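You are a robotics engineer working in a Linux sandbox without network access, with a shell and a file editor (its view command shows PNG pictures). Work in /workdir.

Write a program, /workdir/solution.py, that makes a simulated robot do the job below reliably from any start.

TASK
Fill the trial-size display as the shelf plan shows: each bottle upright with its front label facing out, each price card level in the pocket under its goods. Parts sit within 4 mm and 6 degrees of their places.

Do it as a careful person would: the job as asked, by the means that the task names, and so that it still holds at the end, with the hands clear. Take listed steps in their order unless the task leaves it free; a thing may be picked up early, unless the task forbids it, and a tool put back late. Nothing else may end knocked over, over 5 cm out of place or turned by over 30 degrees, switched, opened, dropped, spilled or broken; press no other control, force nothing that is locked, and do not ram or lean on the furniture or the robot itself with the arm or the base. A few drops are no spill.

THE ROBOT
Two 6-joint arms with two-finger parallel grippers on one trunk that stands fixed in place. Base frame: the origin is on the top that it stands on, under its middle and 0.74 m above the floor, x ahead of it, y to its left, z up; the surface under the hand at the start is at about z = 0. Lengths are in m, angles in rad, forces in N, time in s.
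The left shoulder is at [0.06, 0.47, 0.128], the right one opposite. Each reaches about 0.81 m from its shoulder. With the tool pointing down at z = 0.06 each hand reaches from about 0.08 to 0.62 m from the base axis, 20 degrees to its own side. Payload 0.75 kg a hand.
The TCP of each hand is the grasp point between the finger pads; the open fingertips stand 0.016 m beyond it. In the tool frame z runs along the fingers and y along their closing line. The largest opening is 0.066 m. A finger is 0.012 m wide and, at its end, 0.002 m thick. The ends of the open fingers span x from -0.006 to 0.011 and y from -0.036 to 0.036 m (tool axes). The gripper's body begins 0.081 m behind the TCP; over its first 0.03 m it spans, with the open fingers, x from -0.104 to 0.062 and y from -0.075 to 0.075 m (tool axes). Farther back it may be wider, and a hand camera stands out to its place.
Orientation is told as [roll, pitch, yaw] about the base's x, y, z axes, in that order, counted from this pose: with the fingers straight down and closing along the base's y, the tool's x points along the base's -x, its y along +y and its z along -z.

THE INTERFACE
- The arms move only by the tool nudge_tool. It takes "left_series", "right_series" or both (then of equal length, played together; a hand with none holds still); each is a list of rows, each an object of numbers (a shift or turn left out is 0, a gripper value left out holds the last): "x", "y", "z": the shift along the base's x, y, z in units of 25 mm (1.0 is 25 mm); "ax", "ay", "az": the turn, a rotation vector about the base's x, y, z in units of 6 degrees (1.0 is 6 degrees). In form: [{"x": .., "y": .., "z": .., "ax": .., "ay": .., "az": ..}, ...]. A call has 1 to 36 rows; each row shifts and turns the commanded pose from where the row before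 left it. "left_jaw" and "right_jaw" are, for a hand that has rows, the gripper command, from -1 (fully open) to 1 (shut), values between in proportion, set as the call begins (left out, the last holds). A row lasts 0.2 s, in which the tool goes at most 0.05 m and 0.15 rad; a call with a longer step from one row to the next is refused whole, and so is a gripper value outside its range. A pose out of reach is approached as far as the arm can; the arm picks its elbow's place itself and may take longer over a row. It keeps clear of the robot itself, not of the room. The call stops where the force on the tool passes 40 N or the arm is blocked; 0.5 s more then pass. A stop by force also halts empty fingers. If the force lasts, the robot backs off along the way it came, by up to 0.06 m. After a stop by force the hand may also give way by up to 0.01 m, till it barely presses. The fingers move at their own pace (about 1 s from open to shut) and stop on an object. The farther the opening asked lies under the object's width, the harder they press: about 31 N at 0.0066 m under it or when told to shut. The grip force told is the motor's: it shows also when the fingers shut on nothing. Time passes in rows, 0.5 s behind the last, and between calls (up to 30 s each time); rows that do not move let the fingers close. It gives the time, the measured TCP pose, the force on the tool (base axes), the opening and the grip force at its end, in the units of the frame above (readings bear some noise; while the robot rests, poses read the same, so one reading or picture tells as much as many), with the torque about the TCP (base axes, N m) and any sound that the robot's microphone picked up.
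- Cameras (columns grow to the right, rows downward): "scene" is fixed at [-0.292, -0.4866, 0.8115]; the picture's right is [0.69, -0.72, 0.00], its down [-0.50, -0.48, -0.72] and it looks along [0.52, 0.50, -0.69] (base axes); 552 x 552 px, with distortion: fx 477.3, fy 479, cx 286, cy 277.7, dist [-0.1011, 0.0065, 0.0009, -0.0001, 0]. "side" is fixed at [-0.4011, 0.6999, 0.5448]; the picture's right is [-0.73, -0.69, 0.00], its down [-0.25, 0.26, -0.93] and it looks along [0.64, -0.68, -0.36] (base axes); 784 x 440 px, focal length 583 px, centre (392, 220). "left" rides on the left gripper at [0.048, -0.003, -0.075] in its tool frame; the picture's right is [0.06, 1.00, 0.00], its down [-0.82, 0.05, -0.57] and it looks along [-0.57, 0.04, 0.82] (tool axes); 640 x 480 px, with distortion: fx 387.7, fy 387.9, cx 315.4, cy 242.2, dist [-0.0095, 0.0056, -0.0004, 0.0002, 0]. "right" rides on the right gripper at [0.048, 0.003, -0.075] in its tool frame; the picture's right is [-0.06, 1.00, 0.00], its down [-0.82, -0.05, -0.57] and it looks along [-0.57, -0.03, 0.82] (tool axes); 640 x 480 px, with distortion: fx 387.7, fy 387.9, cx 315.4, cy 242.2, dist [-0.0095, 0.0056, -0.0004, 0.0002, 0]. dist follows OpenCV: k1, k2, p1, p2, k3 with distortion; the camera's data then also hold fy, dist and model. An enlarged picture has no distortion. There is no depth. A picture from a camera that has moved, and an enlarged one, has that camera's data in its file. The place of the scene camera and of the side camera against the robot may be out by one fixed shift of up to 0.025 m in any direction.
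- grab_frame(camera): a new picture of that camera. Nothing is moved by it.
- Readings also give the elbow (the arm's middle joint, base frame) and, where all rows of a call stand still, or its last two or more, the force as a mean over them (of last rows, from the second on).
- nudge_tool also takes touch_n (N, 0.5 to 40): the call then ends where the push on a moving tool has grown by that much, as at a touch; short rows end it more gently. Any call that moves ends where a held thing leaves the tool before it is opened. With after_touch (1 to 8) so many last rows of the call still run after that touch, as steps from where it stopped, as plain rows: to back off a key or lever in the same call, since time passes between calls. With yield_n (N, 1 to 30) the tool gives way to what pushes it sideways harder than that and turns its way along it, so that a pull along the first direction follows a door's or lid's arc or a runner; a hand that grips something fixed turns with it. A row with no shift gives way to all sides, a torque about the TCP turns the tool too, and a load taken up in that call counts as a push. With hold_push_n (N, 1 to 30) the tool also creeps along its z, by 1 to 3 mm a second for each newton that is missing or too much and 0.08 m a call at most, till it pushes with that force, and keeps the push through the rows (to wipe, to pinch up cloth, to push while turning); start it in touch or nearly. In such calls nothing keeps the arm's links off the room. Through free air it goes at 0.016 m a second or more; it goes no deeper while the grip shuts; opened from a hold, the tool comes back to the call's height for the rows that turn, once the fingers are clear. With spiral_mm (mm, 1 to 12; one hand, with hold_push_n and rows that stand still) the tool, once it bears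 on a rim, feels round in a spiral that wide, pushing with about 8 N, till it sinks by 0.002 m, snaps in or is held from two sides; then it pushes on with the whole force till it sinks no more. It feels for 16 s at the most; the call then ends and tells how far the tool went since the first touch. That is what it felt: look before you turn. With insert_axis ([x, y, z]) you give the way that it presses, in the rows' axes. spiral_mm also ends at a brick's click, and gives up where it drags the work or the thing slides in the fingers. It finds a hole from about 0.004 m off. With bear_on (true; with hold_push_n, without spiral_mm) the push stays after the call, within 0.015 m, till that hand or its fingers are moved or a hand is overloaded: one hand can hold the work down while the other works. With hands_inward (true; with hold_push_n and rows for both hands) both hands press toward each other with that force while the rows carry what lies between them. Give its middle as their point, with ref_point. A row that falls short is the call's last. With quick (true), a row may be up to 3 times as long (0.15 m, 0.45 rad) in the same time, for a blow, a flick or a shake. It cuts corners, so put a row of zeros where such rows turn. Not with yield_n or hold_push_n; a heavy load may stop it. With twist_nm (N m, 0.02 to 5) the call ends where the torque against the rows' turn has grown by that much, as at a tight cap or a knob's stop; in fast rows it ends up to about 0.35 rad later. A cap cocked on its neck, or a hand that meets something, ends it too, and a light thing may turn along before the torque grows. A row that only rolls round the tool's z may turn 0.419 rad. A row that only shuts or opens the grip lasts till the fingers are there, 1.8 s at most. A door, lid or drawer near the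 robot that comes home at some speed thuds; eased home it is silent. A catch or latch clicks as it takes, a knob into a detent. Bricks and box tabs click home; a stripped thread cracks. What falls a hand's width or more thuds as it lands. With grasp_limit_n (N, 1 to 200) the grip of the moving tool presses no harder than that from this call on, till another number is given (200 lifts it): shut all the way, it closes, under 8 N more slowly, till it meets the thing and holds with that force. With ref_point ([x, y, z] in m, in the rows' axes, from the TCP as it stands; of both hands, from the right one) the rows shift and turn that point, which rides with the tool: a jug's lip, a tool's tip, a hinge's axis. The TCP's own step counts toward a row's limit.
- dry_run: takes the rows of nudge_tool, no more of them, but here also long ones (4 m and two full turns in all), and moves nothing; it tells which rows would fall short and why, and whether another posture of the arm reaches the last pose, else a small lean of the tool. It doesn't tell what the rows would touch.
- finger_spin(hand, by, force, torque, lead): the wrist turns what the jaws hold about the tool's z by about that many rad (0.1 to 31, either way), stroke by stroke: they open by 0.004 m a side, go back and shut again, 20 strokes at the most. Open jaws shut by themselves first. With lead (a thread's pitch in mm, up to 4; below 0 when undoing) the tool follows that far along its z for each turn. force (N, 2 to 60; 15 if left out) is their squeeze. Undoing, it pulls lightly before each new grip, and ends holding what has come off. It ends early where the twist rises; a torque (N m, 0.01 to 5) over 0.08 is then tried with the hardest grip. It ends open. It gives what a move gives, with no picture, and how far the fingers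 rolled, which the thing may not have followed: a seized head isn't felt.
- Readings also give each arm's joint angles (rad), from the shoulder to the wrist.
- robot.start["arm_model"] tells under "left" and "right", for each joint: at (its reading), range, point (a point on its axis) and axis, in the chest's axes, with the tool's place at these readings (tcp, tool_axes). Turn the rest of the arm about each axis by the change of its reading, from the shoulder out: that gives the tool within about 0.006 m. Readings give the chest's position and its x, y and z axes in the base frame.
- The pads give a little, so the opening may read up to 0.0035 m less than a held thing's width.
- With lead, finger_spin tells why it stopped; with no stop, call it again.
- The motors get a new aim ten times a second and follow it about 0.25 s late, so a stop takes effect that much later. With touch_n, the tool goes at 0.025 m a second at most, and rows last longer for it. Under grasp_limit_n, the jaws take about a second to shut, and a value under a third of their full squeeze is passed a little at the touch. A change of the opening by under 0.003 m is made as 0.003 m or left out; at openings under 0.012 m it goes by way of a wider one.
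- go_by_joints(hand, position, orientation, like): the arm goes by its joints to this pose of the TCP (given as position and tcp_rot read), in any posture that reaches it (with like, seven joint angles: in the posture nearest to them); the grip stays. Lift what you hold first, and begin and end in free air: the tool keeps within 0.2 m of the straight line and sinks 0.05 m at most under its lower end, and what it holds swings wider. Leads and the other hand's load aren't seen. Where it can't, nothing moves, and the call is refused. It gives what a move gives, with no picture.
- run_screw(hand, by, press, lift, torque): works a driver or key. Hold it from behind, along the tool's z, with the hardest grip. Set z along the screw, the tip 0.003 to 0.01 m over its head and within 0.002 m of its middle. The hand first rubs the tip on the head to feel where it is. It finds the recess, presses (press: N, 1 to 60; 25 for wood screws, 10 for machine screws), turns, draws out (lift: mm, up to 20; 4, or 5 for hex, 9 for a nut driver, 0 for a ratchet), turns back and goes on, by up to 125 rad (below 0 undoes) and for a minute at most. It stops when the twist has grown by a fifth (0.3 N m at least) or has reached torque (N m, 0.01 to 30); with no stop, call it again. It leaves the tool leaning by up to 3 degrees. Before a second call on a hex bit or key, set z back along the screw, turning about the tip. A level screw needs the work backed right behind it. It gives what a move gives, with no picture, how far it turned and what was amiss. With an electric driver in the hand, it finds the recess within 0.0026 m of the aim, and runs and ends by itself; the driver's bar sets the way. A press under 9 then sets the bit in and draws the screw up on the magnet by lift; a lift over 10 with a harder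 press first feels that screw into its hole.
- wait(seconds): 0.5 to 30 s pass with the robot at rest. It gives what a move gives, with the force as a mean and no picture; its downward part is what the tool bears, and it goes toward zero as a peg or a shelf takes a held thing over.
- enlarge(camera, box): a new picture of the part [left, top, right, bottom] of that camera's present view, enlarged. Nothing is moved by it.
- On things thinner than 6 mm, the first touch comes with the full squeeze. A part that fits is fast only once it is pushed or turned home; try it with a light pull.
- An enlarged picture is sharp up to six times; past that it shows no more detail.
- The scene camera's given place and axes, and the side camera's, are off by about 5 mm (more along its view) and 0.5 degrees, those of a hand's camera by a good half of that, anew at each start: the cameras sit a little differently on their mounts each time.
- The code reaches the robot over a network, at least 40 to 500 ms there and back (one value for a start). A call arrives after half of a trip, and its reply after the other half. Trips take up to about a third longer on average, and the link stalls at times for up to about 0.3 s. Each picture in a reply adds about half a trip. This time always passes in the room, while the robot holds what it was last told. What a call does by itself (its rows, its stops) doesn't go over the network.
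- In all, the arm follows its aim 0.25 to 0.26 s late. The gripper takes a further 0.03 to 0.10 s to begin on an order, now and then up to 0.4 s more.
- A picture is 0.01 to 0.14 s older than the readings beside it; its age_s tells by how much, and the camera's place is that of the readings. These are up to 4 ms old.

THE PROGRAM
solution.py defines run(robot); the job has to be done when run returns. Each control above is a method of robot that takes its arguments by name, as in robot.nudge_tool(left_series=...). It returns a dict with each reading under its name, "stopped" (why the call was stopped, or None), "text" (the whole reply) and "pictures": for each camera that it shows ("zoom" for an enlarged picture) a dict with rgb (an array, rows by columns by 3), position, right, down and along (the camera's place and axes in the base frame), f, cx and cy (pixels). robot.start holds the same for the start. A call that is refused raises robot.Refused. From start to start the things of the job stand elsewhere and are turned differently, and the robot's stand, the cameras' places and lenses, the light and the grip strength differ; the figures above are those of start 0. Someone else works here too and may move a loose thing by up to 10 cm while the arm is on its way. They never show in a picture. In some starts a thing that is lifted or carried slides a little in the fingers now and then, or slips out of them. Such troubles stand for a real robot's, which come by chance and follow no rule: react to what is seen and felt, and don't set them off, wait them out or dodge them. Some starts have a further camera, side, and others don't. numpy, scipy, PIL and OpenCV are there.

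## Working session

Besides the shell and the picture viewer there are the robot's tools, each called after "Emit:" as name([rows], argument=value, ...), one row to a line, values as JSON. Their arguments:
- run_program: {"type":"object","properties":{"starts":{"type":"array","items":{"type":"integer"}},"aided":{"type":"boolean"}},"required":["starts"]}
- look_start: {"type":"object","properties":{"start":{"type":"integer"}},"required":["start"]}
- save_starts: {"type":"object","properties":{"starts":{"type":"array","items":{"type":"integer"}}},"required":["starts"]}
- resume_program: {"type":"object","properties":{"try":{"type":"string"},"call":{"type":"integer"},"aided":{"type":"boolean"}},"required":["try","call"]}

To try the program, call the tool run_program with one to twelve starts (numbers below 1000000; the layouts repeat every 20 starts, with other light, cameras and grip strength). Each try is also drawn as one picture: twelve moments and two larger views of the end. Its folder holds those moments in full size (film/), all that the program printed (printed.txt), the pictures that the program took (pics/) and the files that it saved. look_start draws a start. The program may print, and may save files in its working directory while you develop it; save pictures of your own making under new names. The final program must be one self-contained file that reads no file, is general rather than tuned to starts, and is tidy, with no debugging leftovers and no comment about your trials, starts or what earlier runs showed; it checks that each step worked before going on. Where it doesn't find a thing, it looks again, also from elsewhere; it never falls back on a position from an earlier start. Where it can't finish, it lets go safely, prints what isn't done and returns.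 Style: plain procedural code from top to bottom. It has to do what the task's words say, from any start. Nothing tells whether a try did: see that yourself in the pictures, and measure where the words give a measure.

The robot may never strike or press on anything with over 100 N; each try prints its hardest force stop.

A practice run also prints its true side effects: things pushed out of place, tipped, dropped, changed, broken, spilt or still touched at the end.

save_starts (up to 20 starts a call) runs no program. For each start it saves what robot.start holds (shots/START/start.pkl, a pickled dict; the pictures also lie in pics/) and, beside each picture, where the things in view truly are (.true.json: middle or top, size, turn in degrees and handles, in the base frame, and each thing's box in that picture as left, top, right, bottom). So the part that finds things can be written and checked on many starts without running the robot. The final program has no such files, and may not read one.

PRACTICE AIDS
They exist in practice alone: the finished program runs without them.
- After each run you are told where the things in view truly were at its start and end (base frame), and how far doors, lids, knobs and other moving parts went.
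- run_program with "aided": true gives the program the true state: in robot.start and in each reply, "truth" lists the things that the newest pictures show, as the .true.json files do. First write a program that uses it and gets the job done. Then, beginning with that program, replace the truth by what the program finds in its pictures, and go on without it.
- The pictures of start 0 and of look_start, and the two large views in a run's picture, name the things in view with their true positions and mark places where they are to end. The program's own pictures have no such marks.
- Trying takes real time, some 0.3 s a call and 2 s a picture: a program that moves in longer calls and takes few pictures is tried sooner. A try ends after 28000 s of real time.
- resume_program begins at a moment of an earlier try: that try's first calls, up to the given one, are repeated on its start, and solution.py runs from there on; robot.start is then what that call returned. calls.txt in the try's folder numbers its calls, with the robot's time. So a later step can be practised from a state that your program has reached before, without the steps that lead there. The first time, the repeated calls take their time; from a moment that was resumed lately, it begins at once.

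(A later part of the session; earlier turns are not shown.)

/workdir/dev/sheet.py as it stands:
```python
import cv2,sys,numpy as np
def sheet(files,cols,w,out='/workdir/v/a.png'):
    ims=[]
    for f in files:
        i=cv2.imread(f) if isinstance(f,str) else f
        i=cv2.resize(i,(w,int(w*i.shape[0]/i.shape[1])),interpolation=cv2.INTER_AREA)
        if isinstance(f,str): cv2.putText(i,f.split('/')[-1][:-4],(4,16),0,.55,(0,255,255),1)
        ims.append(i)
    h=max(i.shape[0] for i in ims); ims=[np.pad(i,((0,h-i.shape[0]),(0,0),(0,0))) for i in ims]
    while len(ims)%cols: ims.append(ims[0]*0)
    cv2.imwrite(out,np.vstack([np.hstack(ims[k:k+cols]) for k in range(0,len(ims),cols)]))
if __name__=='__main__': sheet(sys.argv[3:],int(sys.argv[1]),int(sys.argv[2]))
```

Emit:
run_program(starts=[260,262,263,265,267,268,270,271,274,276,277,279])

```text
start 260: the program ran to its end; ended at 1796 s after 1060 calls; force stops 0; side effects: none; picture: runs/042_start260/film.png
truly, at the start (base frame, m): trial floor cleaner bottle middle [0.073, -0.242, 0.073], turned 119.0 degrees; trial floor cleaner bottle middle [0.37, 0.285, 0.073], turned 94.0 degrees; trial floor cleaner price card middle [0.202, -0.066, 0.031], turned -90.0 degrees; trial disinfectant bottle middle [0.191, 0.272, 0.066], turned 12.0 degrees; trial disinfectant bottle middle [0.458, -0.311, 0.066], turned 177.0 degrees; trial disinfectant price card middle [0.202, 0.118, 0.031], turned -90.0 degrees; trial toilet cleaner bottle middle [0.369, -0.335, 0.075], turned -107.0 degrees; trial toilet cleaner bottle middle [0.3, 0.245, 0.075], turned -74.0 degrees; trial toilet cleaner price card middle [0.202, -0.158, 0.031], turned -90.0 degrees; trial bathroom cleaner bottle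 middle [0.238, -0.175, 0.073], turned 92.0 degrees; trial bathroom cleaner bottle middle [0.471, 0.286, 0.073], turned -152.0 degrees; trial bathroom cleaner price card middle [0.202, 0.026, 0.031], turned -90.0 degrees; lavender tester bottle middle [0.3, -0.455, 0.046], turned -78.0 degrees; lime tester bottle middle [0.38, -0.455, 0.046], turned -110.0 degrees; sandal tester bottle middle [0.22, -0.455, 0.046], turned -82.0 degrees; orange spray cap middle [0.295, -0.53, 0.013], turned -90.0 degrees
truly, at the end (base frame, m): trial floor cleaner bottle middle [0.33, 0.116, 0.115], turned -90.0 degrees; trial floor cleaner bottle middle [0.397, 0.115, 0.145], turned -90.0 degrees; trial floor cleaner price card middle [0.281, 0.114, 0.038], turned -90.0 degrees; trial disinfectant bottle middle [0.397, 0.025, 0.138], turned -90.0 degrees; trial disinfectant bottle middle [0.329, 0.026, 0.108], turned -90.0 degrees; trial disinfectant price card middle [0.28, 0.025, 0.038], turned -90.0 degrees; trial toilet cleaner bottle middle [0.398, -0.064, 0.147], turned -90.0 degrees; trial toilet cleaner bottle middle [0.329, -0.064, 0.117], turned -90.0 degrees; trial toilet cleaner price card middle [0.28, -0.065, 0.038], turned -90.0 degrees; trial bathroom cleaner bottle middle [0.398, -0.155, 0.145], turned -90.0 degrees; trial bathroom cleaner bottle middle [0.33, -0.154, 0.115], turned -91.0 degrees; trial bathroom cleaner price card middle [0.281, -0.155, 0.038], turned -90.0 degrees; sandal tester bottle middle [0.22, -0.455, 0.046], turned -82.0 degrees; green spray cap middle [0.235, -0.53, 0.013], turned -90.0 degrees; lavender tester bottle middle [0.3, -0.455, 0.046], turned -78.0 degrees; orange spray cap middle [0.295, -0.53, 0.013], turned -90.0 degrees

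start 262: the program ran to its end; ended at 1610 s after 947 calls; force stops 0; side effects: none; picture: runs/042_start262/film.png
truly, at the start (base frame, m): trial floor cleaner bottle middle [0.118, -0.145, 0.073], turned -69.0 degrees; trial floor cleaner bottle middle [0.384, 0.3, 0.073], turned -73.0 degrees; trial floor cleaner price card middle [0.202, -0.016, 0.031], turned -90.0 degrees; trial disinfectant bottle middle [0.122, 0.198, 0.066], turned 71.0 degrees; trial disinfectant bottle middle [0.525, -0.259, 0.066], turned -158.0 degrees; trial disinfectant price card middle [0.202, 0.168, 0.031], turned -90.0 degrees; trial toilet cleaner bottle middle [0.369, -0.256, 0.075], turned 44.0 degrees; trial toilet cleaner bottle middle [0.28, 0.309, 0.075], turned -96.0 degrees; trial toilet cleaner price card middle [0.202, -0.108, 0.031], turned -90.0 degrees; trial bathroom cleaner bottle middle [0.21, -0.196, 0.073], turned 78.0 degrees; trial bathroom cleaner bottle middle [0.466, 0.288, 0.073], turned -96.0 degrees; trial bathroom cleaner price card middle [0.202, 0.076, 0.031], turned -90.0 degrees; lavender tester bottle middle [0.3, -0.405, 0.046], turned -78.0 degrees; lime tester bottle middle [0.38, -0.405, 0.046], turned -110.0 degrees; sandal tester bottle middle [0.22, -0.405, 0.046], turned -82.0 degrees; shelf plan middle [0.59, 0.03, 0.133], turned -86.0 degrees
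truly, at the end (base frame, m): trial floor cleaner bottle middle [0.329, 0.165, 0.115], turned -90.0 degrees; trial floor cleaner bottle middle [0.398, 0.165, 0.145], turned -90.0 degrees; trial floor cleaner price card middle [0.28, 0.165, 0.038], turned -90.0 degrees; trial disinfectant bottle middle [0.397, 0.075, 0.138], turned -91.0 degrees; trial disinfectant bottle middle [0.329, 0.077, 0.108], turned -89.0 degrees; trial disinfectant price card middle [0.28, 0.074, 0.038], turned -90.0 degrees; trial toilet cleaner bottle middle [0.398, -0.015, 0.147], turned -90.0 degrees; trial toilet cleaner bottle middle [0.33, -0.014, 0.117], turned -90.0 degrees; trial toilet cleaner price card middle [0.281, -0.016, 0.038], turned -90.0 degrees; trial bathroom cleaner bottle middle [0.398, -0.104, 0.145], turned -90.0 degrees; trial bathroom cleaner bottle middle [0.328, -0.104, 0.115], turned -89.0 degrees; trial bathroom cleaner price card middle [0.28, -0.105, 0.038], turned -90.0 degrees; sandal tester bottle middle [0.22, -0.405, 0.046], turned -82.0 degrees; green spray cap middle [0.235, -0.48, 0.013], turned -90.0 degrees; lavender tester bottle middle [0.3, -0.405, 0.046], turned -78.0 degrees; tester card middle [0.201, -0.66, 0.033], turned -90.0 degrees

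start 263: the program ran to its end; ended at 1938 s after 1103 calls; force stops 0; side effects: none; picture: runs/042_start263/film.png
truly, at the start (base frame, m): trial floor cleaner bottle middle [0.21, -0.209, 0.073], turned -57.0 degrees; trial floor cleaner bottle middle [0.386, 0.381, 0.073], turned 141.0 degrees; trial floor cleaner price card middle [0.202, 0.034, 0.031], turned -90.0 degrees; trial disinfectant bottle middle [0.078, 0.223, 0.066], turned 68.0 degrees; trial disinfectant bottle middle [0.498, -0.204, 0.066], turned 174.0 degrees; trial disinfectant price card middle [0.202, 0.218, 0.031], turned -90.0 degrees; trial toilet cleaner bottle middle [0.368, -0.222, 0.075], turned -134.0 degrees; trial toilet cleaner bottle middle [0.283, 0.34, 0.075], turned -95.0 degrees; trial toilet cleaner price card middle [0.202, -0.058, 0.031], turned -90.0 degrees; trial bathroom cleaner bottle middle [0.246, -0.114, 0.073], turned 74.0 degrees; trial bathroom cleaner bottle middle [0.471, 0.371, 0.073], turned -157.0 degrees; trial bathroom cleaner price card middle [0.202, 0.126, 0.031], turned -90.0 degrees; lime tester bottle middle [0.38, -0.355, 0.046], turned -110.0 degrees; lavender tester bottle middle [0.3, -0.355, 0.046], turned -78.0 degrees; sandal tester bottle middle [0.22, -0.355, 0.046], turned -82.0 degrees; shelf plan middle [0.569, 0.086, 0.133], turned -90.0 degrees
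truly, at the end (base frame, m): trial floor cleaner bottle middle [0.329, 0.214, 0.115], turned -90.0 degrees; trial floor cleaner bottle middle [0.398, 0.215, 0.145], turned -90.0 degrees; trial floor cleaner price card middle [0.281, 0.215, 0.038], turned -90.0 degrees; trial disinfectant bottle middle [0.397, 0.124, 0.138], turned -91.0 degrees; trial disinfectant bottle middle [0.329, 0.125, 0.108], turned -91.0 degrees; trial disinfectant price card middle [0.281, 0.124, 0.038], turned -90.0 degrees; trial toilet cleaner bottle middle [0.331, 0.035, 0.117], turned -90.0 degrees; trial toilet cleaner bottle middle [0.398, 0.034, 0.147], turned -90.0 degrees; trial toilet cleaner price card middle [0.28, 0.034, 0.038], turned -90.0 degrees; trial bathroom cleaner bottle middle [0.396, -0.055, 0.145], turned -90.0 degrees; trial bathroom cleaner bottle middle [0.329, -0.056, 0.115], turned -90.0 degrees; trial bathroom cleaner price card middle [0.281, -0.056, 0.038], turned -90.0 degrees; tester card middle [0.201, -0.61, 0.033], turned -90.0 degrees; sandal tester bottle middle [0.22, -0.355, 0.046], turned -82.0 degrees; green spray cap middle [0.235, -0.43, 0.013], turned -90.0 degrees; orange spray cap middle [0.295, -0.43, 0.013], turned -90.0 degrees
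pick: the disinfectant bottle is not to be seen where it was
Recovering from a mishap with the disinfectant bottle.

start 265: the program ran to its end; ended at 2858 s after 1261 calls; force stops 0; side effects: none; picture: runs/042_start265/film.png
truly, at the start (base frame, m): trial floor cleaner bottle middle [0.266, -0.212, 0.073], turned -68.0 degrees; trial floor cleaner bottle middle [0.382, 0.424, 0.073], turned -113.0 degrees; trial floor cleaner price card middle [0.202, 0.084, 0.031], turned -90.0 degrees; trial disinfectant bottle middle [0.223, 0.352, 0.023], turned 18.0 degrees; trial disinfectant bottle middle [0.481, -0.186, 0.066], turned 179.0 degrees; trial disinfectant price card middle [0.202, 0.268, 0.031], turned -90.0 degrees; trial toilet cleaner bottle middle [0.391, -0.091, 0.075], turned -109.0 degrees; trial toilet cleaner bottle middle [0.284, 0.387, 0.075], turned -91.0 degrees; trial toilet cleaner price card middle [0.202, -0.008, 0.031], turned -90.0 degrees; trial bathroom cleaner bottle middle [0.322, -0.11, 0.073], turned -6.0 degrees; trial bathroom cleaner bottle middle [0.47, 0.42, 0.073], turned -14.0 degrees; trial bathroom cleaner price card middle [0.202, 0.176, 0.031], turned -90.0 degrees; lime tester bottle middle [0.38, -0.305, 0.046], turned -110.0 degrees; lavender tester bottle middle [0.3, -0.305, 0.046], turned -78.0 degrees; shelf plan middle [0.571, 0.138, 0.133], turned -80.0 degrees; sandal tester bottle middle [0.22, -0.305, 0.046], turned -82.0 degrees
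truly, at the end (base frame, m): trial floor cleaner bottle middle [0.329, 0.265, 0.115], turned -90.0 degrees; trial floor cleaner bottle middle [0.398, 0.265, 0.145], turned -90.0 degrees; trial floor cleaner price card middle [0.281, 0.265, 0.038], turned -90.0 degrees; trial disinfectant bottle middle [0.398, 0.175, 0.138], turned -90.0 degrees; trial disinfectant bottle middle [0.328, 0.173, 0.108], turned -90.0 degrees; trial disinfectant price card middle [0.281, 0.175, 0.038], turned -90.0 degrees; trial toilet cleaner bottle middle [0.33, 0.086, 0.117], turned -90.0 degrees; trial toilet cleaner bottle middle [0.398, 0.084, 0.147], turned -91.0 degrees; trial toilet cleaner price card middle [0.281, 0.086, 0.038], turned -90.0 degrees; trial bathroom cleaner bottle middle [0.399, -0.004, 0.145], turned -90.0 degrees; trial bathroom cleaner bottle middle [0.33, -0.006, 0.115], turned -90.0 degrees; trial bathroom cleaner price card middle [0.281, -0.006, 0.038], turned -90.0 degrees; tester card middle [0.201, -0.56, 0.033], turned -90.0 degrees; green spray cap middle [0.235, -0.38, 0.013], turned -90.0 degrees; sandal tester bottle middle [0.22, -0.305, 0.046], turned -82.0 degrees; orange spray cap middle [0.295, -0.38, 0.013], turned -90.0 degrees

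start 267: the program ran to its end; ended at 2037 s after 1014 calls; force stops 0; side effects: none; picture: runs/042_start267/film.png
truly, at the start (base frame, m): trial floor cleaner bottle middle [0.166, -0.202, 0.073], turned -82.0 degrees; trial floor cleaner bottle middle [0.361, 0.336, 0.073], turned 104.0 degrees; trial floor cleaner price card middle [0.202, 0.034, 0.031], turned -90.0 degrees; trial disinfectant bottle middle [0.251, 0.22, 0.066], turned 42.0 degrees; trial disinfectant bottle middle [0.459, -0.224, 0.066], turned 165.0 degrees; trial disinfectant price card middle [0.202, 0.218, 0.031], turned -90.0 degrees; trial toilet cleaner bottle middle [0.374, -0.206, 0.075], turned -146.0 degrees; trial toilet cleaner bottle middle [0.284, 0.368, 0.075], turned -81.0 degrees; trial toilet cleaner price card middle [0.202, -0.058, 0.031], turned -90.0 degrees; trial bathroom cleaner bottle middle [0.244, -0.193, 0.073], turned 83.0 degrees; trial bathroom cleaner bottle middle [0.486, 0.391, 0.073], turned -154.0 degrees; trial bathroom cleaner price card middle [0.202, 0.126, 0.031], turned -90.0 degrees; lavender tester bottle middle [0.3, -0.355, 0.046], turned -78.0 degrees; lime tester bottle middle [0.38, -0.355, 0.046], turned -110.0 degrees; sandal tester bottle middle [0.22, -0.355, 0.046], turned -82.0 degrees; shelf plan middle [0.596, 0.079, 0.133], turned -94.0 degrees
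truly, at the end (base frame, m): trial floor cleaner bottle middle [0.33, 0.214, 0.115], turned -91.0 degrees; trial floor cleaner bottle middle [0.398, 0.215, 0.145], turned -90.0 degrees; trial floor cleaner price card middle [0.28, 0.216, 0.038], turned -90.0 degrees; trial disinfectant bottle middle [0.398, 0.124, 0.138], turned -90.0 degrees; trial disinfectant bottle middle [0.328, 0.124, 0.108], turned -91.0 degrees; trial disinfectant price card middle [0.28, 0.124, 0.038], turned -90.0 degrees; trial toilet cleaner bottle middle [0.33, 0.035, 0.117], turned -89.0 degrees; trial toilet cleaner bottle middle [0.398, 0.034, 0.147], turned -91.0 degrees; trial toilet cleaner price card middle [0.281, 0.035, 0.038], turned -90.0 degrees; trial bathroom cleaner bottle middle [0.398, -0.055, 0.145], turned -90.0 degrees; trial bathroom cleaner bottle middle [0.33, -0.055, 0.115], turned -90.0 degrees; trial bathroom cleaner price card middle [0.281, -0.055, 0.038], turned -90.0 degrees; tester card middle [0.201, -0.61, 0.033], turned -90.0 degrees; sandal tester bottle middle [0.22, -0.355, 0.046], turned -82.0 degrees; green spray cap middle [0.235, -0.43, 0.013], turned -90.0 degrees; orange spray cap middle [0.295, -0.43, 0.013], turned -90.0 degrees

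start 268: the program ran to its end; ended at 2083 s after 1015 calls; force stops 0; side effects: none; picture: runs/042_start268/film.png
truly, at the start (base frame, m): trial floor cleaner bottle middle [0.195, -0.219, 0.073], turned -56.0 degrees; trial floor cleaner bottle middle [0.385, 0.378, 0.073], turned 62.0 degrees; trial floor cleaner price card middle [0.202, 0.034, 0.031], turned -90.0 degrees; trial disinfectant bottle middle [0.235, 0.371, 0.066], turned 23.0 degrees; trial disinfectant bottle middle [0.515, -0.199, 0.066], turned -128.0 degrees; trial disinfectant price card middle [0.202, 0.218, 0.031], turned -90.0 degrees; trial toilet cleaner bottle middle [0.365, -0.191, 0.075], turned -109.0 degrees; trial toilet cleaner bottle middle [0.31, 0.336, 0.075], turned -70.0 degrees; trial toilet cleaner price card middle [0.202, -0.058, 0.031], turned -90.0 degrees; trial bathroom cleaner bottle middle [0.276, -0.232, 0.073], turned 95.0 degrees; trial bathroom cleaner bottle middle [0.569, 0.342, 0.073], turned -123.0 degrees; trial bathroom cleaner price card middle [0.202, 0.126, 0.031], turned -90.0 degrees; lime tester bottle middle [0.38, -0.355, 0.046], turned -110.0 degrees; lavender tester bottle middle [0.3, -0.355, 0.046], turned -78.0 degrees; sandal tester bottle middle [0.22, -0.355, 0.046], turned -82.0 degrees; shelf plan middle [0.578, 0.077, 0.133], turned -89.0 degrees
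truly, at the end (base frame, m): trial floor cleaner bottle middle [0.33, 0.214, 0.115], turned -90.0 degrees; trial floor cleaner bottle middle [0.397, 0.214, 0.145], turned -90.0 degrees; trial floor cleaner price card middle [0.281, 0.215, 0.038], turned -90.0 degrees; trial disinfectant bottle middle [0.399, 0.124, 0.138], turned -90.0 degrees; trial disinfectant bottle middle [0.329, 0.124, 0.108], turned -90.0 degrees; trial disinfectant price card middle [0.281, 0.124, 0.038], turned -90.0 degrees; trial toilet cleaner bottle middle [0.329, 0.034, 0.117], turned -91.0 degrees; trial toilet cleaner bottle middle [0.397, 0.035, 0.147], turned -90.0 degrees; trial toilet cleaner price card middle [0.28, 0.035, 0.038], turned -90.0 degrees; trial bathroom cleaner bottle middle [0.398, -0.054, 0.145], turned -91.0 degrees; trial bathroom cleaner bottle middle [0.327, -0.056, 0.115], turned -88.0 degrees; trial bathroom cleaner price card middle [0.281, -0.055, 0.038], turned -90.0 degrees; tester card middle [0.201, -0.61, 0.033], turned -90.0 degrees; sandal tester bottle middle [0.22, -0.355, 0.046], turned -82.0 degrees; green spray cap middle [0.235, -0.43, 0.013], turned -90.0 degrees; orange spray cap middle [0.295, -0.43, 0.013], turned -90.0 degrees
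deliver: the right arm stopped: stopped in row 9 (right hand): the held thing left the tool; the commanded pose is now the measured one
Recovering from a mishap with the floor cleaner bottle.

start 270: the program ran to its end; ended at 2008 s after 1154 calls; force stops 0; side effects: none; picture: runs/042_start270/film.png
truly, at the start (base frame, m): trial floor cleaner bottle middle [0.19, -0.169, 0.073], turned 58.0 degrees; trial floor cleaner bottle middle [0.402, 0.398, 0.073], turned 93.0 degrees; trial floor cleaner price card middle [0.202, 0.034, 0.031], turned -90.0 degrees; trial disinfectant bottle middle [0.159, 0.329, 0.066], turned 59.0 degrees; trial disinfectant bottle middle [0.457, -0.25, 0.066], turned 61.0 degrees; trial disinfectant price card middle [0.202, 0.218, 0.031], turned -90.0 degrees; trial toilet cleaner bottle middle [0.363, -0.159, 0.075], turned 84.0 degrees; trial toilet cleaner bottle middle [0.294, 0.376, 0.075], turned -120.0 degrees; trial toilet cleaner price card middle [0.202, -0.058, 0.031], turned -90.0 degrees; trial bathroom cleaner bottle middle [0.285, -0.192, 0.073], turned 98.0 degrees; trial bathroom cleaner bottle middle [0.475, 0.348, 0.073], turned -153.0 degrees; trial bathroom cleaner price card middle [0.202, 0.126, 0.031], turned -90.0 degrees; shelf plan middle [0.552, 0.07, 0.133], turned -91.0 degrees; lavender tester bottle middle [0.3, -0.355, 0.046], turned -78.0 degrees; lime tester bottle middle [0.38, -0.355, 0.046], turned -110.0 degrees; sandal tester bottle middle [0.22, -0.355, 0.046], turned -82.0 degrees
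truly, at the end (base frame, m): trial floor cleaner bottle middle [0.33, 0.215, 0.115], turned -91.0 degrees; trial floor cleaner bottle middle [0.398, 0.215, 0.145], turned -90.0 degrees; trial floor cleaner price card middle [0.281, 0.214, 0.038], turned -90.0 degrees; trial disinfectant bottle middle [0.399, 0.124, 0.138], turned -90.0 degrees; trial disinfectant bottle middle [0.329, 0.124, 0.108], turned -91.0 degrees; trial disinfectant price card middle [0.281, 0.124, 0.038], turned -90.0 degrees; trial toilet cleaner bottle middle [0.33, 0.035, 0.117], turned -89.0 degrees; trial toilet cleaner bottle middle [0.397, 0.035, 0.147], turned -89.0 degrees; trial toilet cleaner price card middle [0.28, 0.035, 0.038], turned -90.0 degrees; trial bathroom cleaner bottle middle [0.398, -0.054, 0.145], turned -91.0 degrees; trial bathroom cleaner bottle middle [0.329, -0.055, 0.115], turned -90.0 degrees; trial bathroom cleaner price card middle [0.28, -0.055, 0.038], turned -90.0 degrees; tester card middle [0.201, -0.61, 0.033], turned -90.0 degrees; sandal tester bottle middle [0.22, -0.355, 0.046], turned -82.0 degrees; green spray cap middle [0.235, -0.43, 0.013], turned -90.0 degrees; orange spray cap middle [0.295, -0.43, 0.013], turned -90.0 degrees

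start 271: the program ran to its end; ended at 1758 s after 1026 calls; force stops 0; side effects: none; picture: runs/042_start271/film.png
truly, at the start (base frame, m): trial floor cleaner bottle middle [0.202, -0.206, 0.073], turned 9.0 degrees; trial floor cleaner bottle middle [0.373, 0.388, 0.073], turned 95.0 degrees; trial floor cleaner price card middle [0.202, 0.034, 0.031], turned -90.0 degrees; trial disinfectant bottle middle [0.252, 0.301, 0.066], turned 174.0 degrees; trial disinfectant bottle middle [0.484, -0.207, 0.066], turned 176.0 degrees; trial disinfectant price card middle [0.202, 0.218, 0.031], turned -90.0 degrees; trial toilet cleaner bottle middle [0.373, -0.21, 0.075], turned -104.0 degrees; trial toilet cleaner bottle middle [0.308, 0.388, 0.075], turned -74.0 degrees; trial toilet cleaner price card middle [0.202, -0.058, 0.031], turned -90.0 degrees; trial bathroom cleaner bottle middle [0.294, -0.218, 0.073], turned 85.0 degrees; trial bathroom cleaner bottle middle [0.499, 0.389, 0.073], turned -121.0 degrees; trial bathroom cleaner price card middle [0.202, 0.126, 0.031], turned -90.0 degrees; lavender tester bottle middle [0.3, -0.355, 0.046], turned -78.0 degrees; shelf plan middle [0.565, 0.08, 0.133], turned -90.0 degrees; lime tester bottle middle [0.38, -0.355, 0.046], turned -110.0 degrees; sandal tester bottle middle [0.22, -0.355, 0.046], turned -82.0 degrees
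truly, at the end (base frame, m): trial floor cleaner bottle middle [0.33, 0.214, 0.115], turned -90.0 degrees; trial floor cleaner bottle middle [0.397, 0.214, 0.145], turned -91.0 degrees; trial floor cleaner price card middle [0.281, 0.214, 0.038], turned -90.0 degrees; trial disinfectant bottle middle [0.397, 0.125, 0.138], turned -90.0 degrees; trial disinfectant bottle middle [0.329, 0.125, 0.108], turned -91.0 degrees; trial disinfectant price card middle [0.281, 0.125, 0.038], turned -90.0 degrees; trial toilet cleaner bottle middle [0.33, 0.035, 0.117], turned -90.0 degrees; trial toilet cleaner bottle middle [0.397, 0.035, 0.147], turned -90.0 degrees; trial toilet cleaner price card middle [0.281, 0.034, 0.038], turned -90.0 degrees; trial bathroom cleaner bottle middle [0.398, -0.055, 0.145], turned -89.0 degrees; trial bathroom cleaner bottle middle [0.329, -0.056, 0.115], turned -89.0 degrees; trial bathroom cleaner price card middle [0.281, -0.054, 0.038], turned -90.0 degrees; tester card middle [0.201, -0.61, 0.033], turned -90.0 degrees; sandal tester bottle middle [0.22, -0.355, 0.046], turned -82.0 degrees; green spray cap middle [0.235, -0.43, 0.013], turned -90.0 degrees; orange spray cap middle [0.295, -0.43, 0.013], turned -90.0 degrees

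start 274: the program ran to its end; ended at 1717 s after 905 calls; force stops 0; side effects: none; picture: runs/042_start274/film.png
truly, at the start (base frame, m): trial floor cleaner bottle middle [0.19, -0.21, 0.073], turned -31.0 degrees; trial floor cleaner bottle middle [0.384, 0.349, 0.073], turned 83.0 degrees; trial floor cleaner price card middle [0.202, 0.034, 0.031], turned -90.0 degrees; trial disinfectant bottle middle [0.11, 0.232, 0.066], turned 98.0 degrees; trial disinfectant bottle middle [0.467, -0.217, 0.066], turned 176.0 degrees; trial disinfectant price card middle [0.202, 0.218, 0.031], turned -90.0 degrees; trial toilet cleaner bottle middle [0.382, -0.198, 0.075], turned 83.0 degrees; trial toilet cleaner bottle middle [0.316, 0.404, 0.075], turned -67.0 degrees; trial toilet cleaner price card middle [0.202, -0.058, 0.031], turned -90.0 degrees; trial bathroom cleaner bottle middle [0.294, -0.202, 0.073], turned 43.0 degrees; trial bathroom cleaner bottle middle [0.47, 0.355, 0.073], turned -105.0 degrees; trial bathroom cleaner price card middle [0.202, 0.126, 0.031], turned -90.0 degrees; shelf plan middle [0.546, 0.079, 0.133], turned -87.0 degrees; lavender tester bottle middle [0.3, -0.355, 0.046], turned -78.0 degrees; sandal tester bottle middle [0.22, -0.355, 0.046], turned -82.0 degrees; lime tester bottle middle [0.38, -0.355, 0.046], turned -110.0 degrees
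truly, at the end (base frame, m): trial floor cleaner bottle middle [0.329, 0.214, 0.115], turned -90.0 degrees; trial floor cleaner bottle middle [0.398, 0.214, 0.145], turned -91.0 degrees; trial floor cleaner price card middle [0.28, 0.216, 0.038], turned -90.0 degrees; trial disinfectant bottle middle [0.398, 0.124, 0.138], turned -90.0 degrees; trial disinfectant bottle middle [0.329, 0.126, 0.108], turned -91.0 degrees; trial disinfectant price card middle [0.281, 0.124, 0.038], turned -90.0 degrees; trial toilet cleaner bottle middle [0.329, 0.034, 0.117], turned -89.0 degrees; trial toilet cleaner bottle middle [0.398, 0.033, 0.147], turned -91.0 degrees; trial toilet cleaner price card middle [0.281, 0.036, 0.038], turned -90.0 degrees; trial bathroom cleaner bottle middle [0.397, -0.056, 0.145], turned -91.0 degrees; trial bathroom cleaner bottle middle [0.33, -0.056, 0.115], turned -90.0 degrees; trial bathroom cleaner price card middle [0.281, -0.055, 0.038], turned -90.0 degrees; tester card middle [0.201, -0.61, 0.033], turned -90.0 degrees; green spray cap middle [0.235, -0.43, 0.013], turned -90.0 degrees; sandal tester bottle middle [0.22, -0.355, 0.046], turned -82.0 degrees; orange spray cap middle [0.295, -0.43, 0.013], turned -90.0 degrees

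start 276: the program ran to its end; ended at 1726 s after 1040 calls; force stops 0; side effects: none; picture: runs/042_start276/film.png
truly, at the start (base frame, m): trial floor cleaner bottle middle [0.127, -0.253, 0.073], turned -41.0 degrees; trial floor cleaner bottle middle [0.38, 0.245, 0.073], turned 75.0 degrees; trial floor cleaner price card middle [0.202, -0.066, 0.031], turned -90.0 degrees; trial disinfectant bottle middle [0.109, 0.161, 0.066], turned 42.0 degrees; trial disinfectant bottle middle [0.522, -0.294, 0.066], turned -156.0 degrees; trial disinfectant price card middle [0.202, 0.118, 0.031], turned -90.0 degrees; trial toilet cleaner bottle middle [0.369, -0.278, 0.075], turned -136.0 degrees; trial toilet cleaner bottle middle [0.295, 0.231, 0.075], turned 33.0 degrees; trial toilet cleaner price card middle [0.202, -0.158, 0.031], turned -90.0 degrees; trial bathroom cleaner bottle middle [0.256, -0.305, 0.073], turned 45.0 degrees; trial bathroom cleaner bottle middle [0.502, 0.28, 0.073], turned -136.0 degrees; trial bathroom cleaner price card middle [0.202, 0.026, 0.031], turned -90.0 degrees; lavender tester bottle middle [0.3, -0.455, 0.046], turned -78.0 degrees; sandal tester bottle middle [0.22, -0.455, 0.046], turned -82.0 degrees; lime tester bottle middle [0.38, -0.455, 0.046], turned -110.0 degrees; orange spray cap middle [0.295, -0.53, 0.013], turned -90.0 degrees
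truly, at the end (base frame, m): trial floor cleaner bottle middle [0.329, 0.116, 0.115], turned -89.0 degrees; trial floor cleaner bottle middle [0.396, 0.115, 0.145], turned -90.0 degrees; trial floor cleaner price card middle [0.28, 0.115, 0.038], turned -90.0 degrees; trial disinfectant bottle middle [0.397, 0.024, 0.138], turned -90.0 degrees; trial disinfectant bottle middle [0.328, 0.027, 0.108], turned -89.0 degrees; trial disinfectant price card middle [0.28, 0.025, 0.038], turned -90.0 degrees; trial toilet cleaner bottle middle [0.398, -0.064, 0.147], turned -90.0 degrees; trial toilet cleaner bottle middle [0.33, -0.066, 0.117], turned -90.0 degrees; trial toilet cleaner price card middle [0.28, -0.066, 0.038], turned -90.0 degrees; trial bathroom cleaner bottle middle [0.398, -0.154, 0.145], turned -90.0 degrees; trial bathroom cleaner bottle middle [0.33, -0.154, 0.115], turned -90.0 degrees; trial bathroom cleaner price card middle [0.281, -0.154, 0.038], turned -90.0 degrees; sandal tester bottle middle [0.22, -0.455, 0.046], turned -82.0 degrees; green spray cap middle [0.235, -0.53, 0.013], turned -90.0 degrees; lavender tester bottle middle [0.3, -0.455, 0.046], turned -78.0 degrees; orange spray cap middle [0.295, -0.53, 0.013], turned -90.0 degrees

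start 277: the program ran to its end; ended at 2083 s after 1070 calls; force stops 1, the hardest at 40 N; side effects: none; picture: runs/042_start277/film.png
truly, at the start (base frame, m): trial floor cleaner bottle middle [0.145, -0.008, 0.073], turned -59.0 degrees; trial floor cleaner bottle middle [0.389, 0.417, 0.073], turned -126.0 degrees; trial floor cleaner price card middle [0.202, 0.134, 0.031], turned -90.0 degrees; trial disinfectant bottle middle [0.23, 0.439, 0.023], turned 151.0 degrees; trial disinfectant bottle middle [0.541, -0.087, 0.066], turned 97.0 degrees; trial disinfectant price card middle [0.202, 0.318, 0.031], turned -90.0 degrees; trial toilet cleaner bottle middle [0.37, -0.131, 0.075], turned -106.0 degrees; trial toilet cleaner bottle middle [0.307, 0.452, 0.075], turned 100.0 degrees; trial toilet cleaner price card middle [0.202, 0.042, 0.031], turned -90.0 degrees; trial bathroom cleaner bottle middle [0.278, -0.041, 0.073], turned 103.0 degrees; trial bathroom cleaner bottle middle [0.499, 0.476, 0.073], turned -136.0 degrees; trial bathroom cleaner price card middle [0.202, 0.226, 0.031], turned -90.0 degrees; tester card middle [0.201, -0.51, 0.033], turned -90.0 degrees; tester leaflet middle [0.534, -0.51, 0.133], turned -90.0 degrees; orange spray cap middle [0.295, -0.33, 0.013], turned -90.0 degrees; purple spray cap middle [0.355, -0.33, 0.013], turned -90.0 degrees
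truly, at the end (base frame, m): trial floor cleaner bottle middle [0.396, 0.314, 0.145], turned -90.0 degrees; trial floor cleaner bottle middle [0.329, 0.314, 0.115], turned -90.0 degrees; trial floor cleaner price card middle [0.281, 0.315, 0.038], turned -90.0 degrees; trial disinfectant bottle middle [0.398, 0.224, 0.138], turned -90.0 degrees; trial disinfectant bottle middle [0.33, 0.224, 0.108], turned -90.0 degrees; trial disinfectant price card middle [0.281, 0.225, 0.038], turned -90.0 degrees; trial toilet cleaner bottle middle [0.33, 0.134, 0.117], turned -89.0 degrees; trial toilet cleaner bottle middle [0.397, 0.134, 0.147], turned -91.0 degrees; trial toilet cleaner price card middle [0.281, 0.135, 0.038], turned -90.0 degrees; trial bathroom cleaner bottle middle [0.33, 0.045, 0.115], turned -90.0 degrees; trial bathroom cleaner bottle middle [0.397, 0.045, 0.145], turned -90.0 degrees; trial bathroom cleaner price card middle [0.281, 0.045, 0.038], turned -90.0 degrees; tester card middle [0.201, -0.51, 0.033], turned -90.0 degrees; green spray cap middle [0.235, -0.33, 0.013], turned -90.0 degrees; green scent cartridge middle [0.24, -0.7, 0.026], turned -90.0 degrees; sandal tester bottle middle [0.22, -0.255, 0.046], turned -82.0 degrees
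pick: the left arm stopped: out of reach
Recovering from a mishap with the disinfectant bottle.
pick: the left arm stopped: out of reach
Recovering from a mishap with the disinfectant bottle.
deliver: the left arm stopped: stopped in row 5 (left hand): the force on the tool passed its limit at 40 N (the readings are from after the stop); the commanded pose is now the measured one
Recovering from a mishap with the disinfectant bottle.
pick: the left arm stopped: stopped in row 7 (left hand): the held thing left the tool; the commanded pose is now the measured one
Recovering from a mishap with the floor cleaner bottle.

start 279: the program ran to its end; ended at 1702 s after 995 calls; force stops 0; side effects: none; picture: runs/042_start279/film.png
truly, at the start (base frame, m): trial floor cleaner bottle middle [0.092, -0.112, 0.073], turned -34.0 degrees; trial floor cleaner bottle middle [0.384, 0.361, 0.073], turned 75.0 degrees; trial floor cleaner price card middle [0.202, 0.034, 0.031], turned -90.0 degrees; trial disinfectant bottle middle [0.099, 0.236, 0.066], turned 79.0 degrees; trial disinfectant bottle middle [0.47, -0.202, 0.066], turned -131.0 degrees; trial disinfectant price card middle [0.202, 0.218, 0.031], turned -90.0 degrees; trial toilet cleaner bottle middle [0.366, -0.207, 0.075], turned -108.0 degrees; trial toilet cleaner bottle middle [0.296, 0.329, 0.075], turned 33.0 degrees; trial toilet cleaner price card middle [0.202, -0.058, 0.031], turned -90.0 degrees; trial bathroom cleaner bottle middle [0.18, -0.158, 0.073], turned 110.0 degrees; trial bathroom cleaner bottle middle [0.458, 0.349, 0.073], turned -118.0 degrees; trial bathroom cleaner price card middle [0.202, 0.126, 0.031], turned -90.0 degrees; lavender tester bottle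 middle [0.3, -0.355, 0.046], turned -78.0 degrees; shelf plan middle [0.592, 0.072, 0.133], turned -85.0 degrees; lime tester bottle middle [0.38, -0.355, 0.046], turned -110.0 degrees; sandal tester bottle middle [0.22, -0.355, 0.046], turned -82.0 degrees
truly, at the end (base frame, m): trial floor cleaner bottle middle [0.329, 0.215, 0.115], turned -90.0 degrees; trial floor cleaner bottle middle [0.399, 0.215, 0.145], turned -90.0 degrees; trial floor cleaner price card middle [0.28, 0.215, 0.038], turned -90.0 degrees; trial disinfectant bottle middle [0.398, 0.124, 0.138], turned -90.0 degrees; trial disinfectant bottle middle [0.33, 0.124, 0.108], turned -90.0 degrees; trial disinfectant price card middle [0.281, 0.124, 0.038], turned -90.0 degrees; trial toilet cleaner bottle middle [0.33, 0.036, 0.117], turned -90.0 degrees; trial toilet cleaner bottle middle [0.398, 0.034, 0.147], turned -89.0 degrees; trial toilet cleaner price card middle [0.28, 0.036, 0.038], turned -90.0 degrees; trial bathroom cleaner bottle middle [0.397, -0.055, 0.145], turned -90.0 degrees; trial bathroom cleaner bottle middle [0.328, -0.056, 0.115], turned -90.0 degrees; trial bathroom cleaner price card middle [0.281, -0.056, 0.038], turned -90.0 degrees; tester card middle [0.201, -0.61, 0.033], turned -90.0 degrees; sandal tester bottle middle [0.22, -0.355, 0.046], turned -82.0 degrees; green spray cap middle [0.235, -0.43, 0.013], turned -90.0 degrees; orange spray cap middle [0.295, -0.43, 0.013], turned -90.0 degrees
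```

```bash
cd /workdir && cat runs/042_start277/printed.txt; grep -n -i -E "stop|reach|thud|left the" runs/042_start277/calls.txt | cut -c1-260 | head -30; head -5 runs/042_start277/calls.txt | cut -c1-300; cat dev/pp.py
```

```text
pick: the left arm stopped: out of reach
Recovering from a mishap with the disinfectant bottle.
pick: the left arm stopped: out of reach
Recovering from a mishap with the disinfectant bottle.
deliver: the left arm stopped: stopped in row 5 (left hand): the force on the tool passed its limit at 40 N (the readings are from after the stop); the commanded pose is now the measured one
Recovering from a mishap with the disinfectant bottle.
pick: the left arm stopped: stopped in row 7 (left hand): the held thing left the tool; the commanded pose is now the measured one
Recovering from a mishap with the floor cleaner bottle.
1 4.8 s nudge_tool
2 9.3 s nudge_tool
3 9.6 s grab_frame
4 11.1 s wait
5 11.3 s grab_frame
import glob,os,sys
from sheet import sheet
run,a,b=sys.argv[1],float(sys.argv[2]),float(sys.argv[3])
calls=[l.split() for l in open(f'/workdir/runs/{run}/calls.txt')]
calls=[(int(c[0]),float(c[1])) for c in calls if c[3] in('grab_frame','enlarge')]
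fs=sorted([f for f in glob.glob(f'/workdir/runs/{run}/pics/*.png') if not os.path.basename(f).startswith('000')],key=lambda f:int(os.path.basename(f).split('_')[0]))
sel=[(c,f) for c,f in zip(calls,fs) if a<c[1]<b][:int(sys.argv[4]) if len(sys.argv)>4 else 24]
print(' '.join('%s@%d/c%d'%(os.path.basename(f)[:-4],c[1],c[0]) for c,f in sel))
sheet([f for c,f in sel],4 if len(sel)<17 else 6,360 if len(sel)<17 else 280)
```

View /workdir/runs/042_start277/film.png

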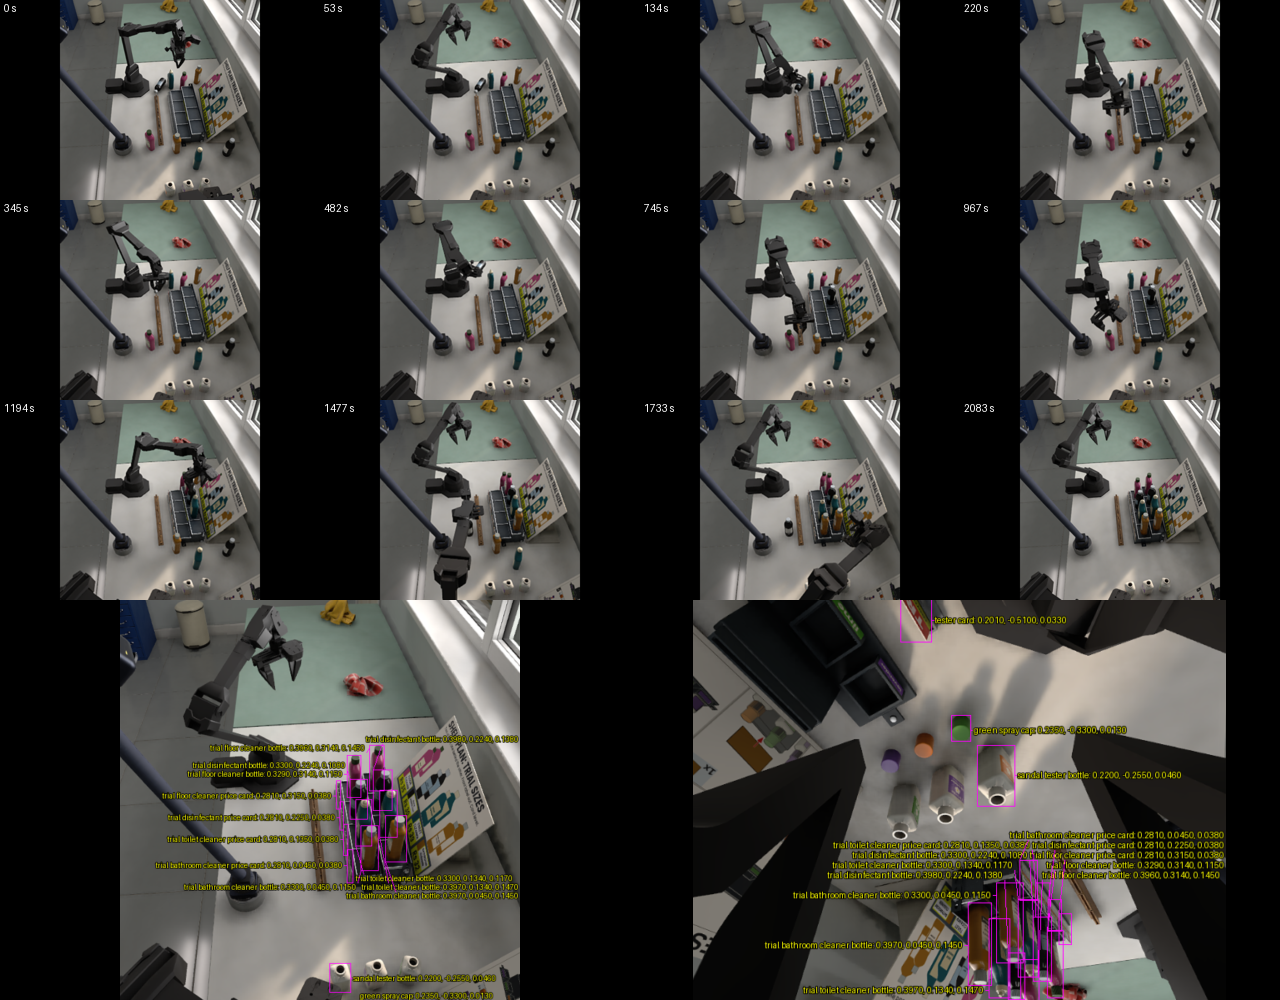

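```bash
cd /workdir/dev && python3 pp.py 042_start277 100 520 36; awk '$2>100 && $2<520' ../runs/042_start277/calls.txt | awk '{printf "%s:%s:%s ", $1,$2,substr($4,1,1)} END{print ""}'
```

```text
040_zoom@108/c30 051_left@135/c38 052_zoom@135/c39 054_zoom@137/c41 055_zoom@137/c42 063_zoom@152/c48 065_right@153/c50 067_left@155/c52 068_zoom@156/c53 069_zoom@157/c54 071_right@158/c56 074_left@160/c58 075_zoom@160/c59 083_left@180/c65 084_zoom@181/c66 086_zoom@183/c68 087_zoom@183/c69 094_zoom@200/c75 097_right@202/c77 099_left@203/c79 100_zoom@204/c80 101_zoom@205/c81 103_right@206/c83 105_left@208/c85 106_zoom@208/c86 112_left@224/c91 113_zoom@224/c92 130_left@262/c106 132_zoom@264/c108 133_zoom@264/c109 138_left@273/c114 141_zoom@275/c116 142_zoom@275/c117 145_left@280/c120 147_zoom@282/c122 148_zoom@282/c123
27:105.8:n 28:106.9:n 29:108.2:w 30:108.4:e 31:119.0:n 32:120.2:n 33:121.6:n 34:126.3:n 35:131.1:n 36:133.8:n 37:135.1:w 38:135.4:g 39:135.8:e 40:137.2:w 41:137.4:e 42:137.8:e 43:140.1:n 44:141.4:n 45:144.2:n 46:147.0:n 47:151.8:n 48:152.1:e 49:153.6:w 50:153.9:g 51:155.3:w 52:155.6:g 53:156.1:e 54:157.0:e 55:158.5:w 56:158.7:g 57:160.2:w 58:160.4:g 59:160.9:e 60:164.9:n 61:169.5:n 62:176.9:n 63:179.4:n 64:180.7:w 65:180.9:g 66:181.4:e 67:182.8:w 68:183.0:e 69:183.4:e 70:185.8:n 71:187.4:n 72:190.6:n 73:194.0:n 74:200.3:n 75:200.6:e 76:202.0:w 77:202.2:g 78:203.7:w 79:203.9:g 80:204.3:e 81:205.1:e 82:206.5:w 83:206.8:g 84:208.2:w 85:208.4:g 86:208.9:e 87:212.1:n 88:220.0:n 89:222.6:n 90:223.9:w 91:224.1:g 92:224.5:e 93:226.9:n 94:229.7:n 95:232.2:n 96:234.3:n 97:236.1:n 98:239.5:n 99:242.6:n 100:246.2:n 101:248.8:n 102:257.0:n 103:258.4:n 104:261.2:n 105:262.5:w 106:262.8:g 107:264.2:w 108:264.5:e 109:264.9:e 110:267.8:n 111:270.0:n 112:272.1:n 113:273.3:w 114:273.6:g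 115:275.0:w 116:275.3:e 117:275.6:e 118:278.9:n 119:280.2:w 120:280.5:g 121:282.0:w 122:282.2:e 123:282.6:e 124:286.1:n 125:288.7:n 126:290.3:n 127:293.1:n 128:295.9:n 129:297.9:n 130:299.2:w 131:299.5:g 132:300.9:w 133:301.1:e 134:301.5:e 135:310.3:n 136:311.5:n 137:314.4:n 138:322.4:n 139:322.7:e 140:324.2:w 141:324.4:g 142:325.9:w 143:326.2:g 144:326.7:e 145:330.7:n 146:338.7:n 147:340.9:n 148:342.2:w 149:342.4:g 150:342.8:e 151:345.3:n 152:348.0:n 153:350.6:n 154:352.8:n 155:354.5:n 156:357.9:n 157:360.9:n 158:363.9:n 159:366.9:n 160:375.1:n 161:377.1:n 162:378.3:w 163:378.6:g 164:380.1:w 165:380.4:g 166:380.7:e 167:384.1:n 168:386.2:n 169:388.3:n 170:390.6:n 171:392.8:n 172:395.0:n 173:396.2:w 174:396.5:g 175:397.9:w 176:398.1:g 177:398.5:e 178:401.8:n 179:403.1:w 180:403.3:g 181:404.7:w 182:405.0:g 183:405.4:e 184:409.0:n 185:411.6:n 186:413.3:n 187:416.1:n 188:418.9:n 189:420.9:n 190:422.1:w 191:422.4:g 192:423.8:w 193:424.0:g 194:424.4:e 195:433.3:n 196:435.4:n 197:443.5:n 198:443.8:e 199:445.3:w 200:445.6:g 201:447.0:w 202:447.3:g 203:447.8:e 204:452.4:n 205:456.9:n 206:460.3:n 207:461.6:w 208:461.9:g 209:462.2:e 210:463.6:w 211:463.9:e 212:464.3:e 213:466.9:n 214:469.6:n 215:472.3:n 216:474.5:n 217:476.3:n 218:482.1:n 219:483.4:w 220:483.7:g 221:484.0:e 222:485.4:w 223:485.6:e 224:486.0:e 225:493.1:n 226:499.1:n 227:503.5:n 228:506.1:n 229:512.6:n 230:516.5:n 231:517.8:w 232:518.1:g 233:518.5:e 234:519.9:w 
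```

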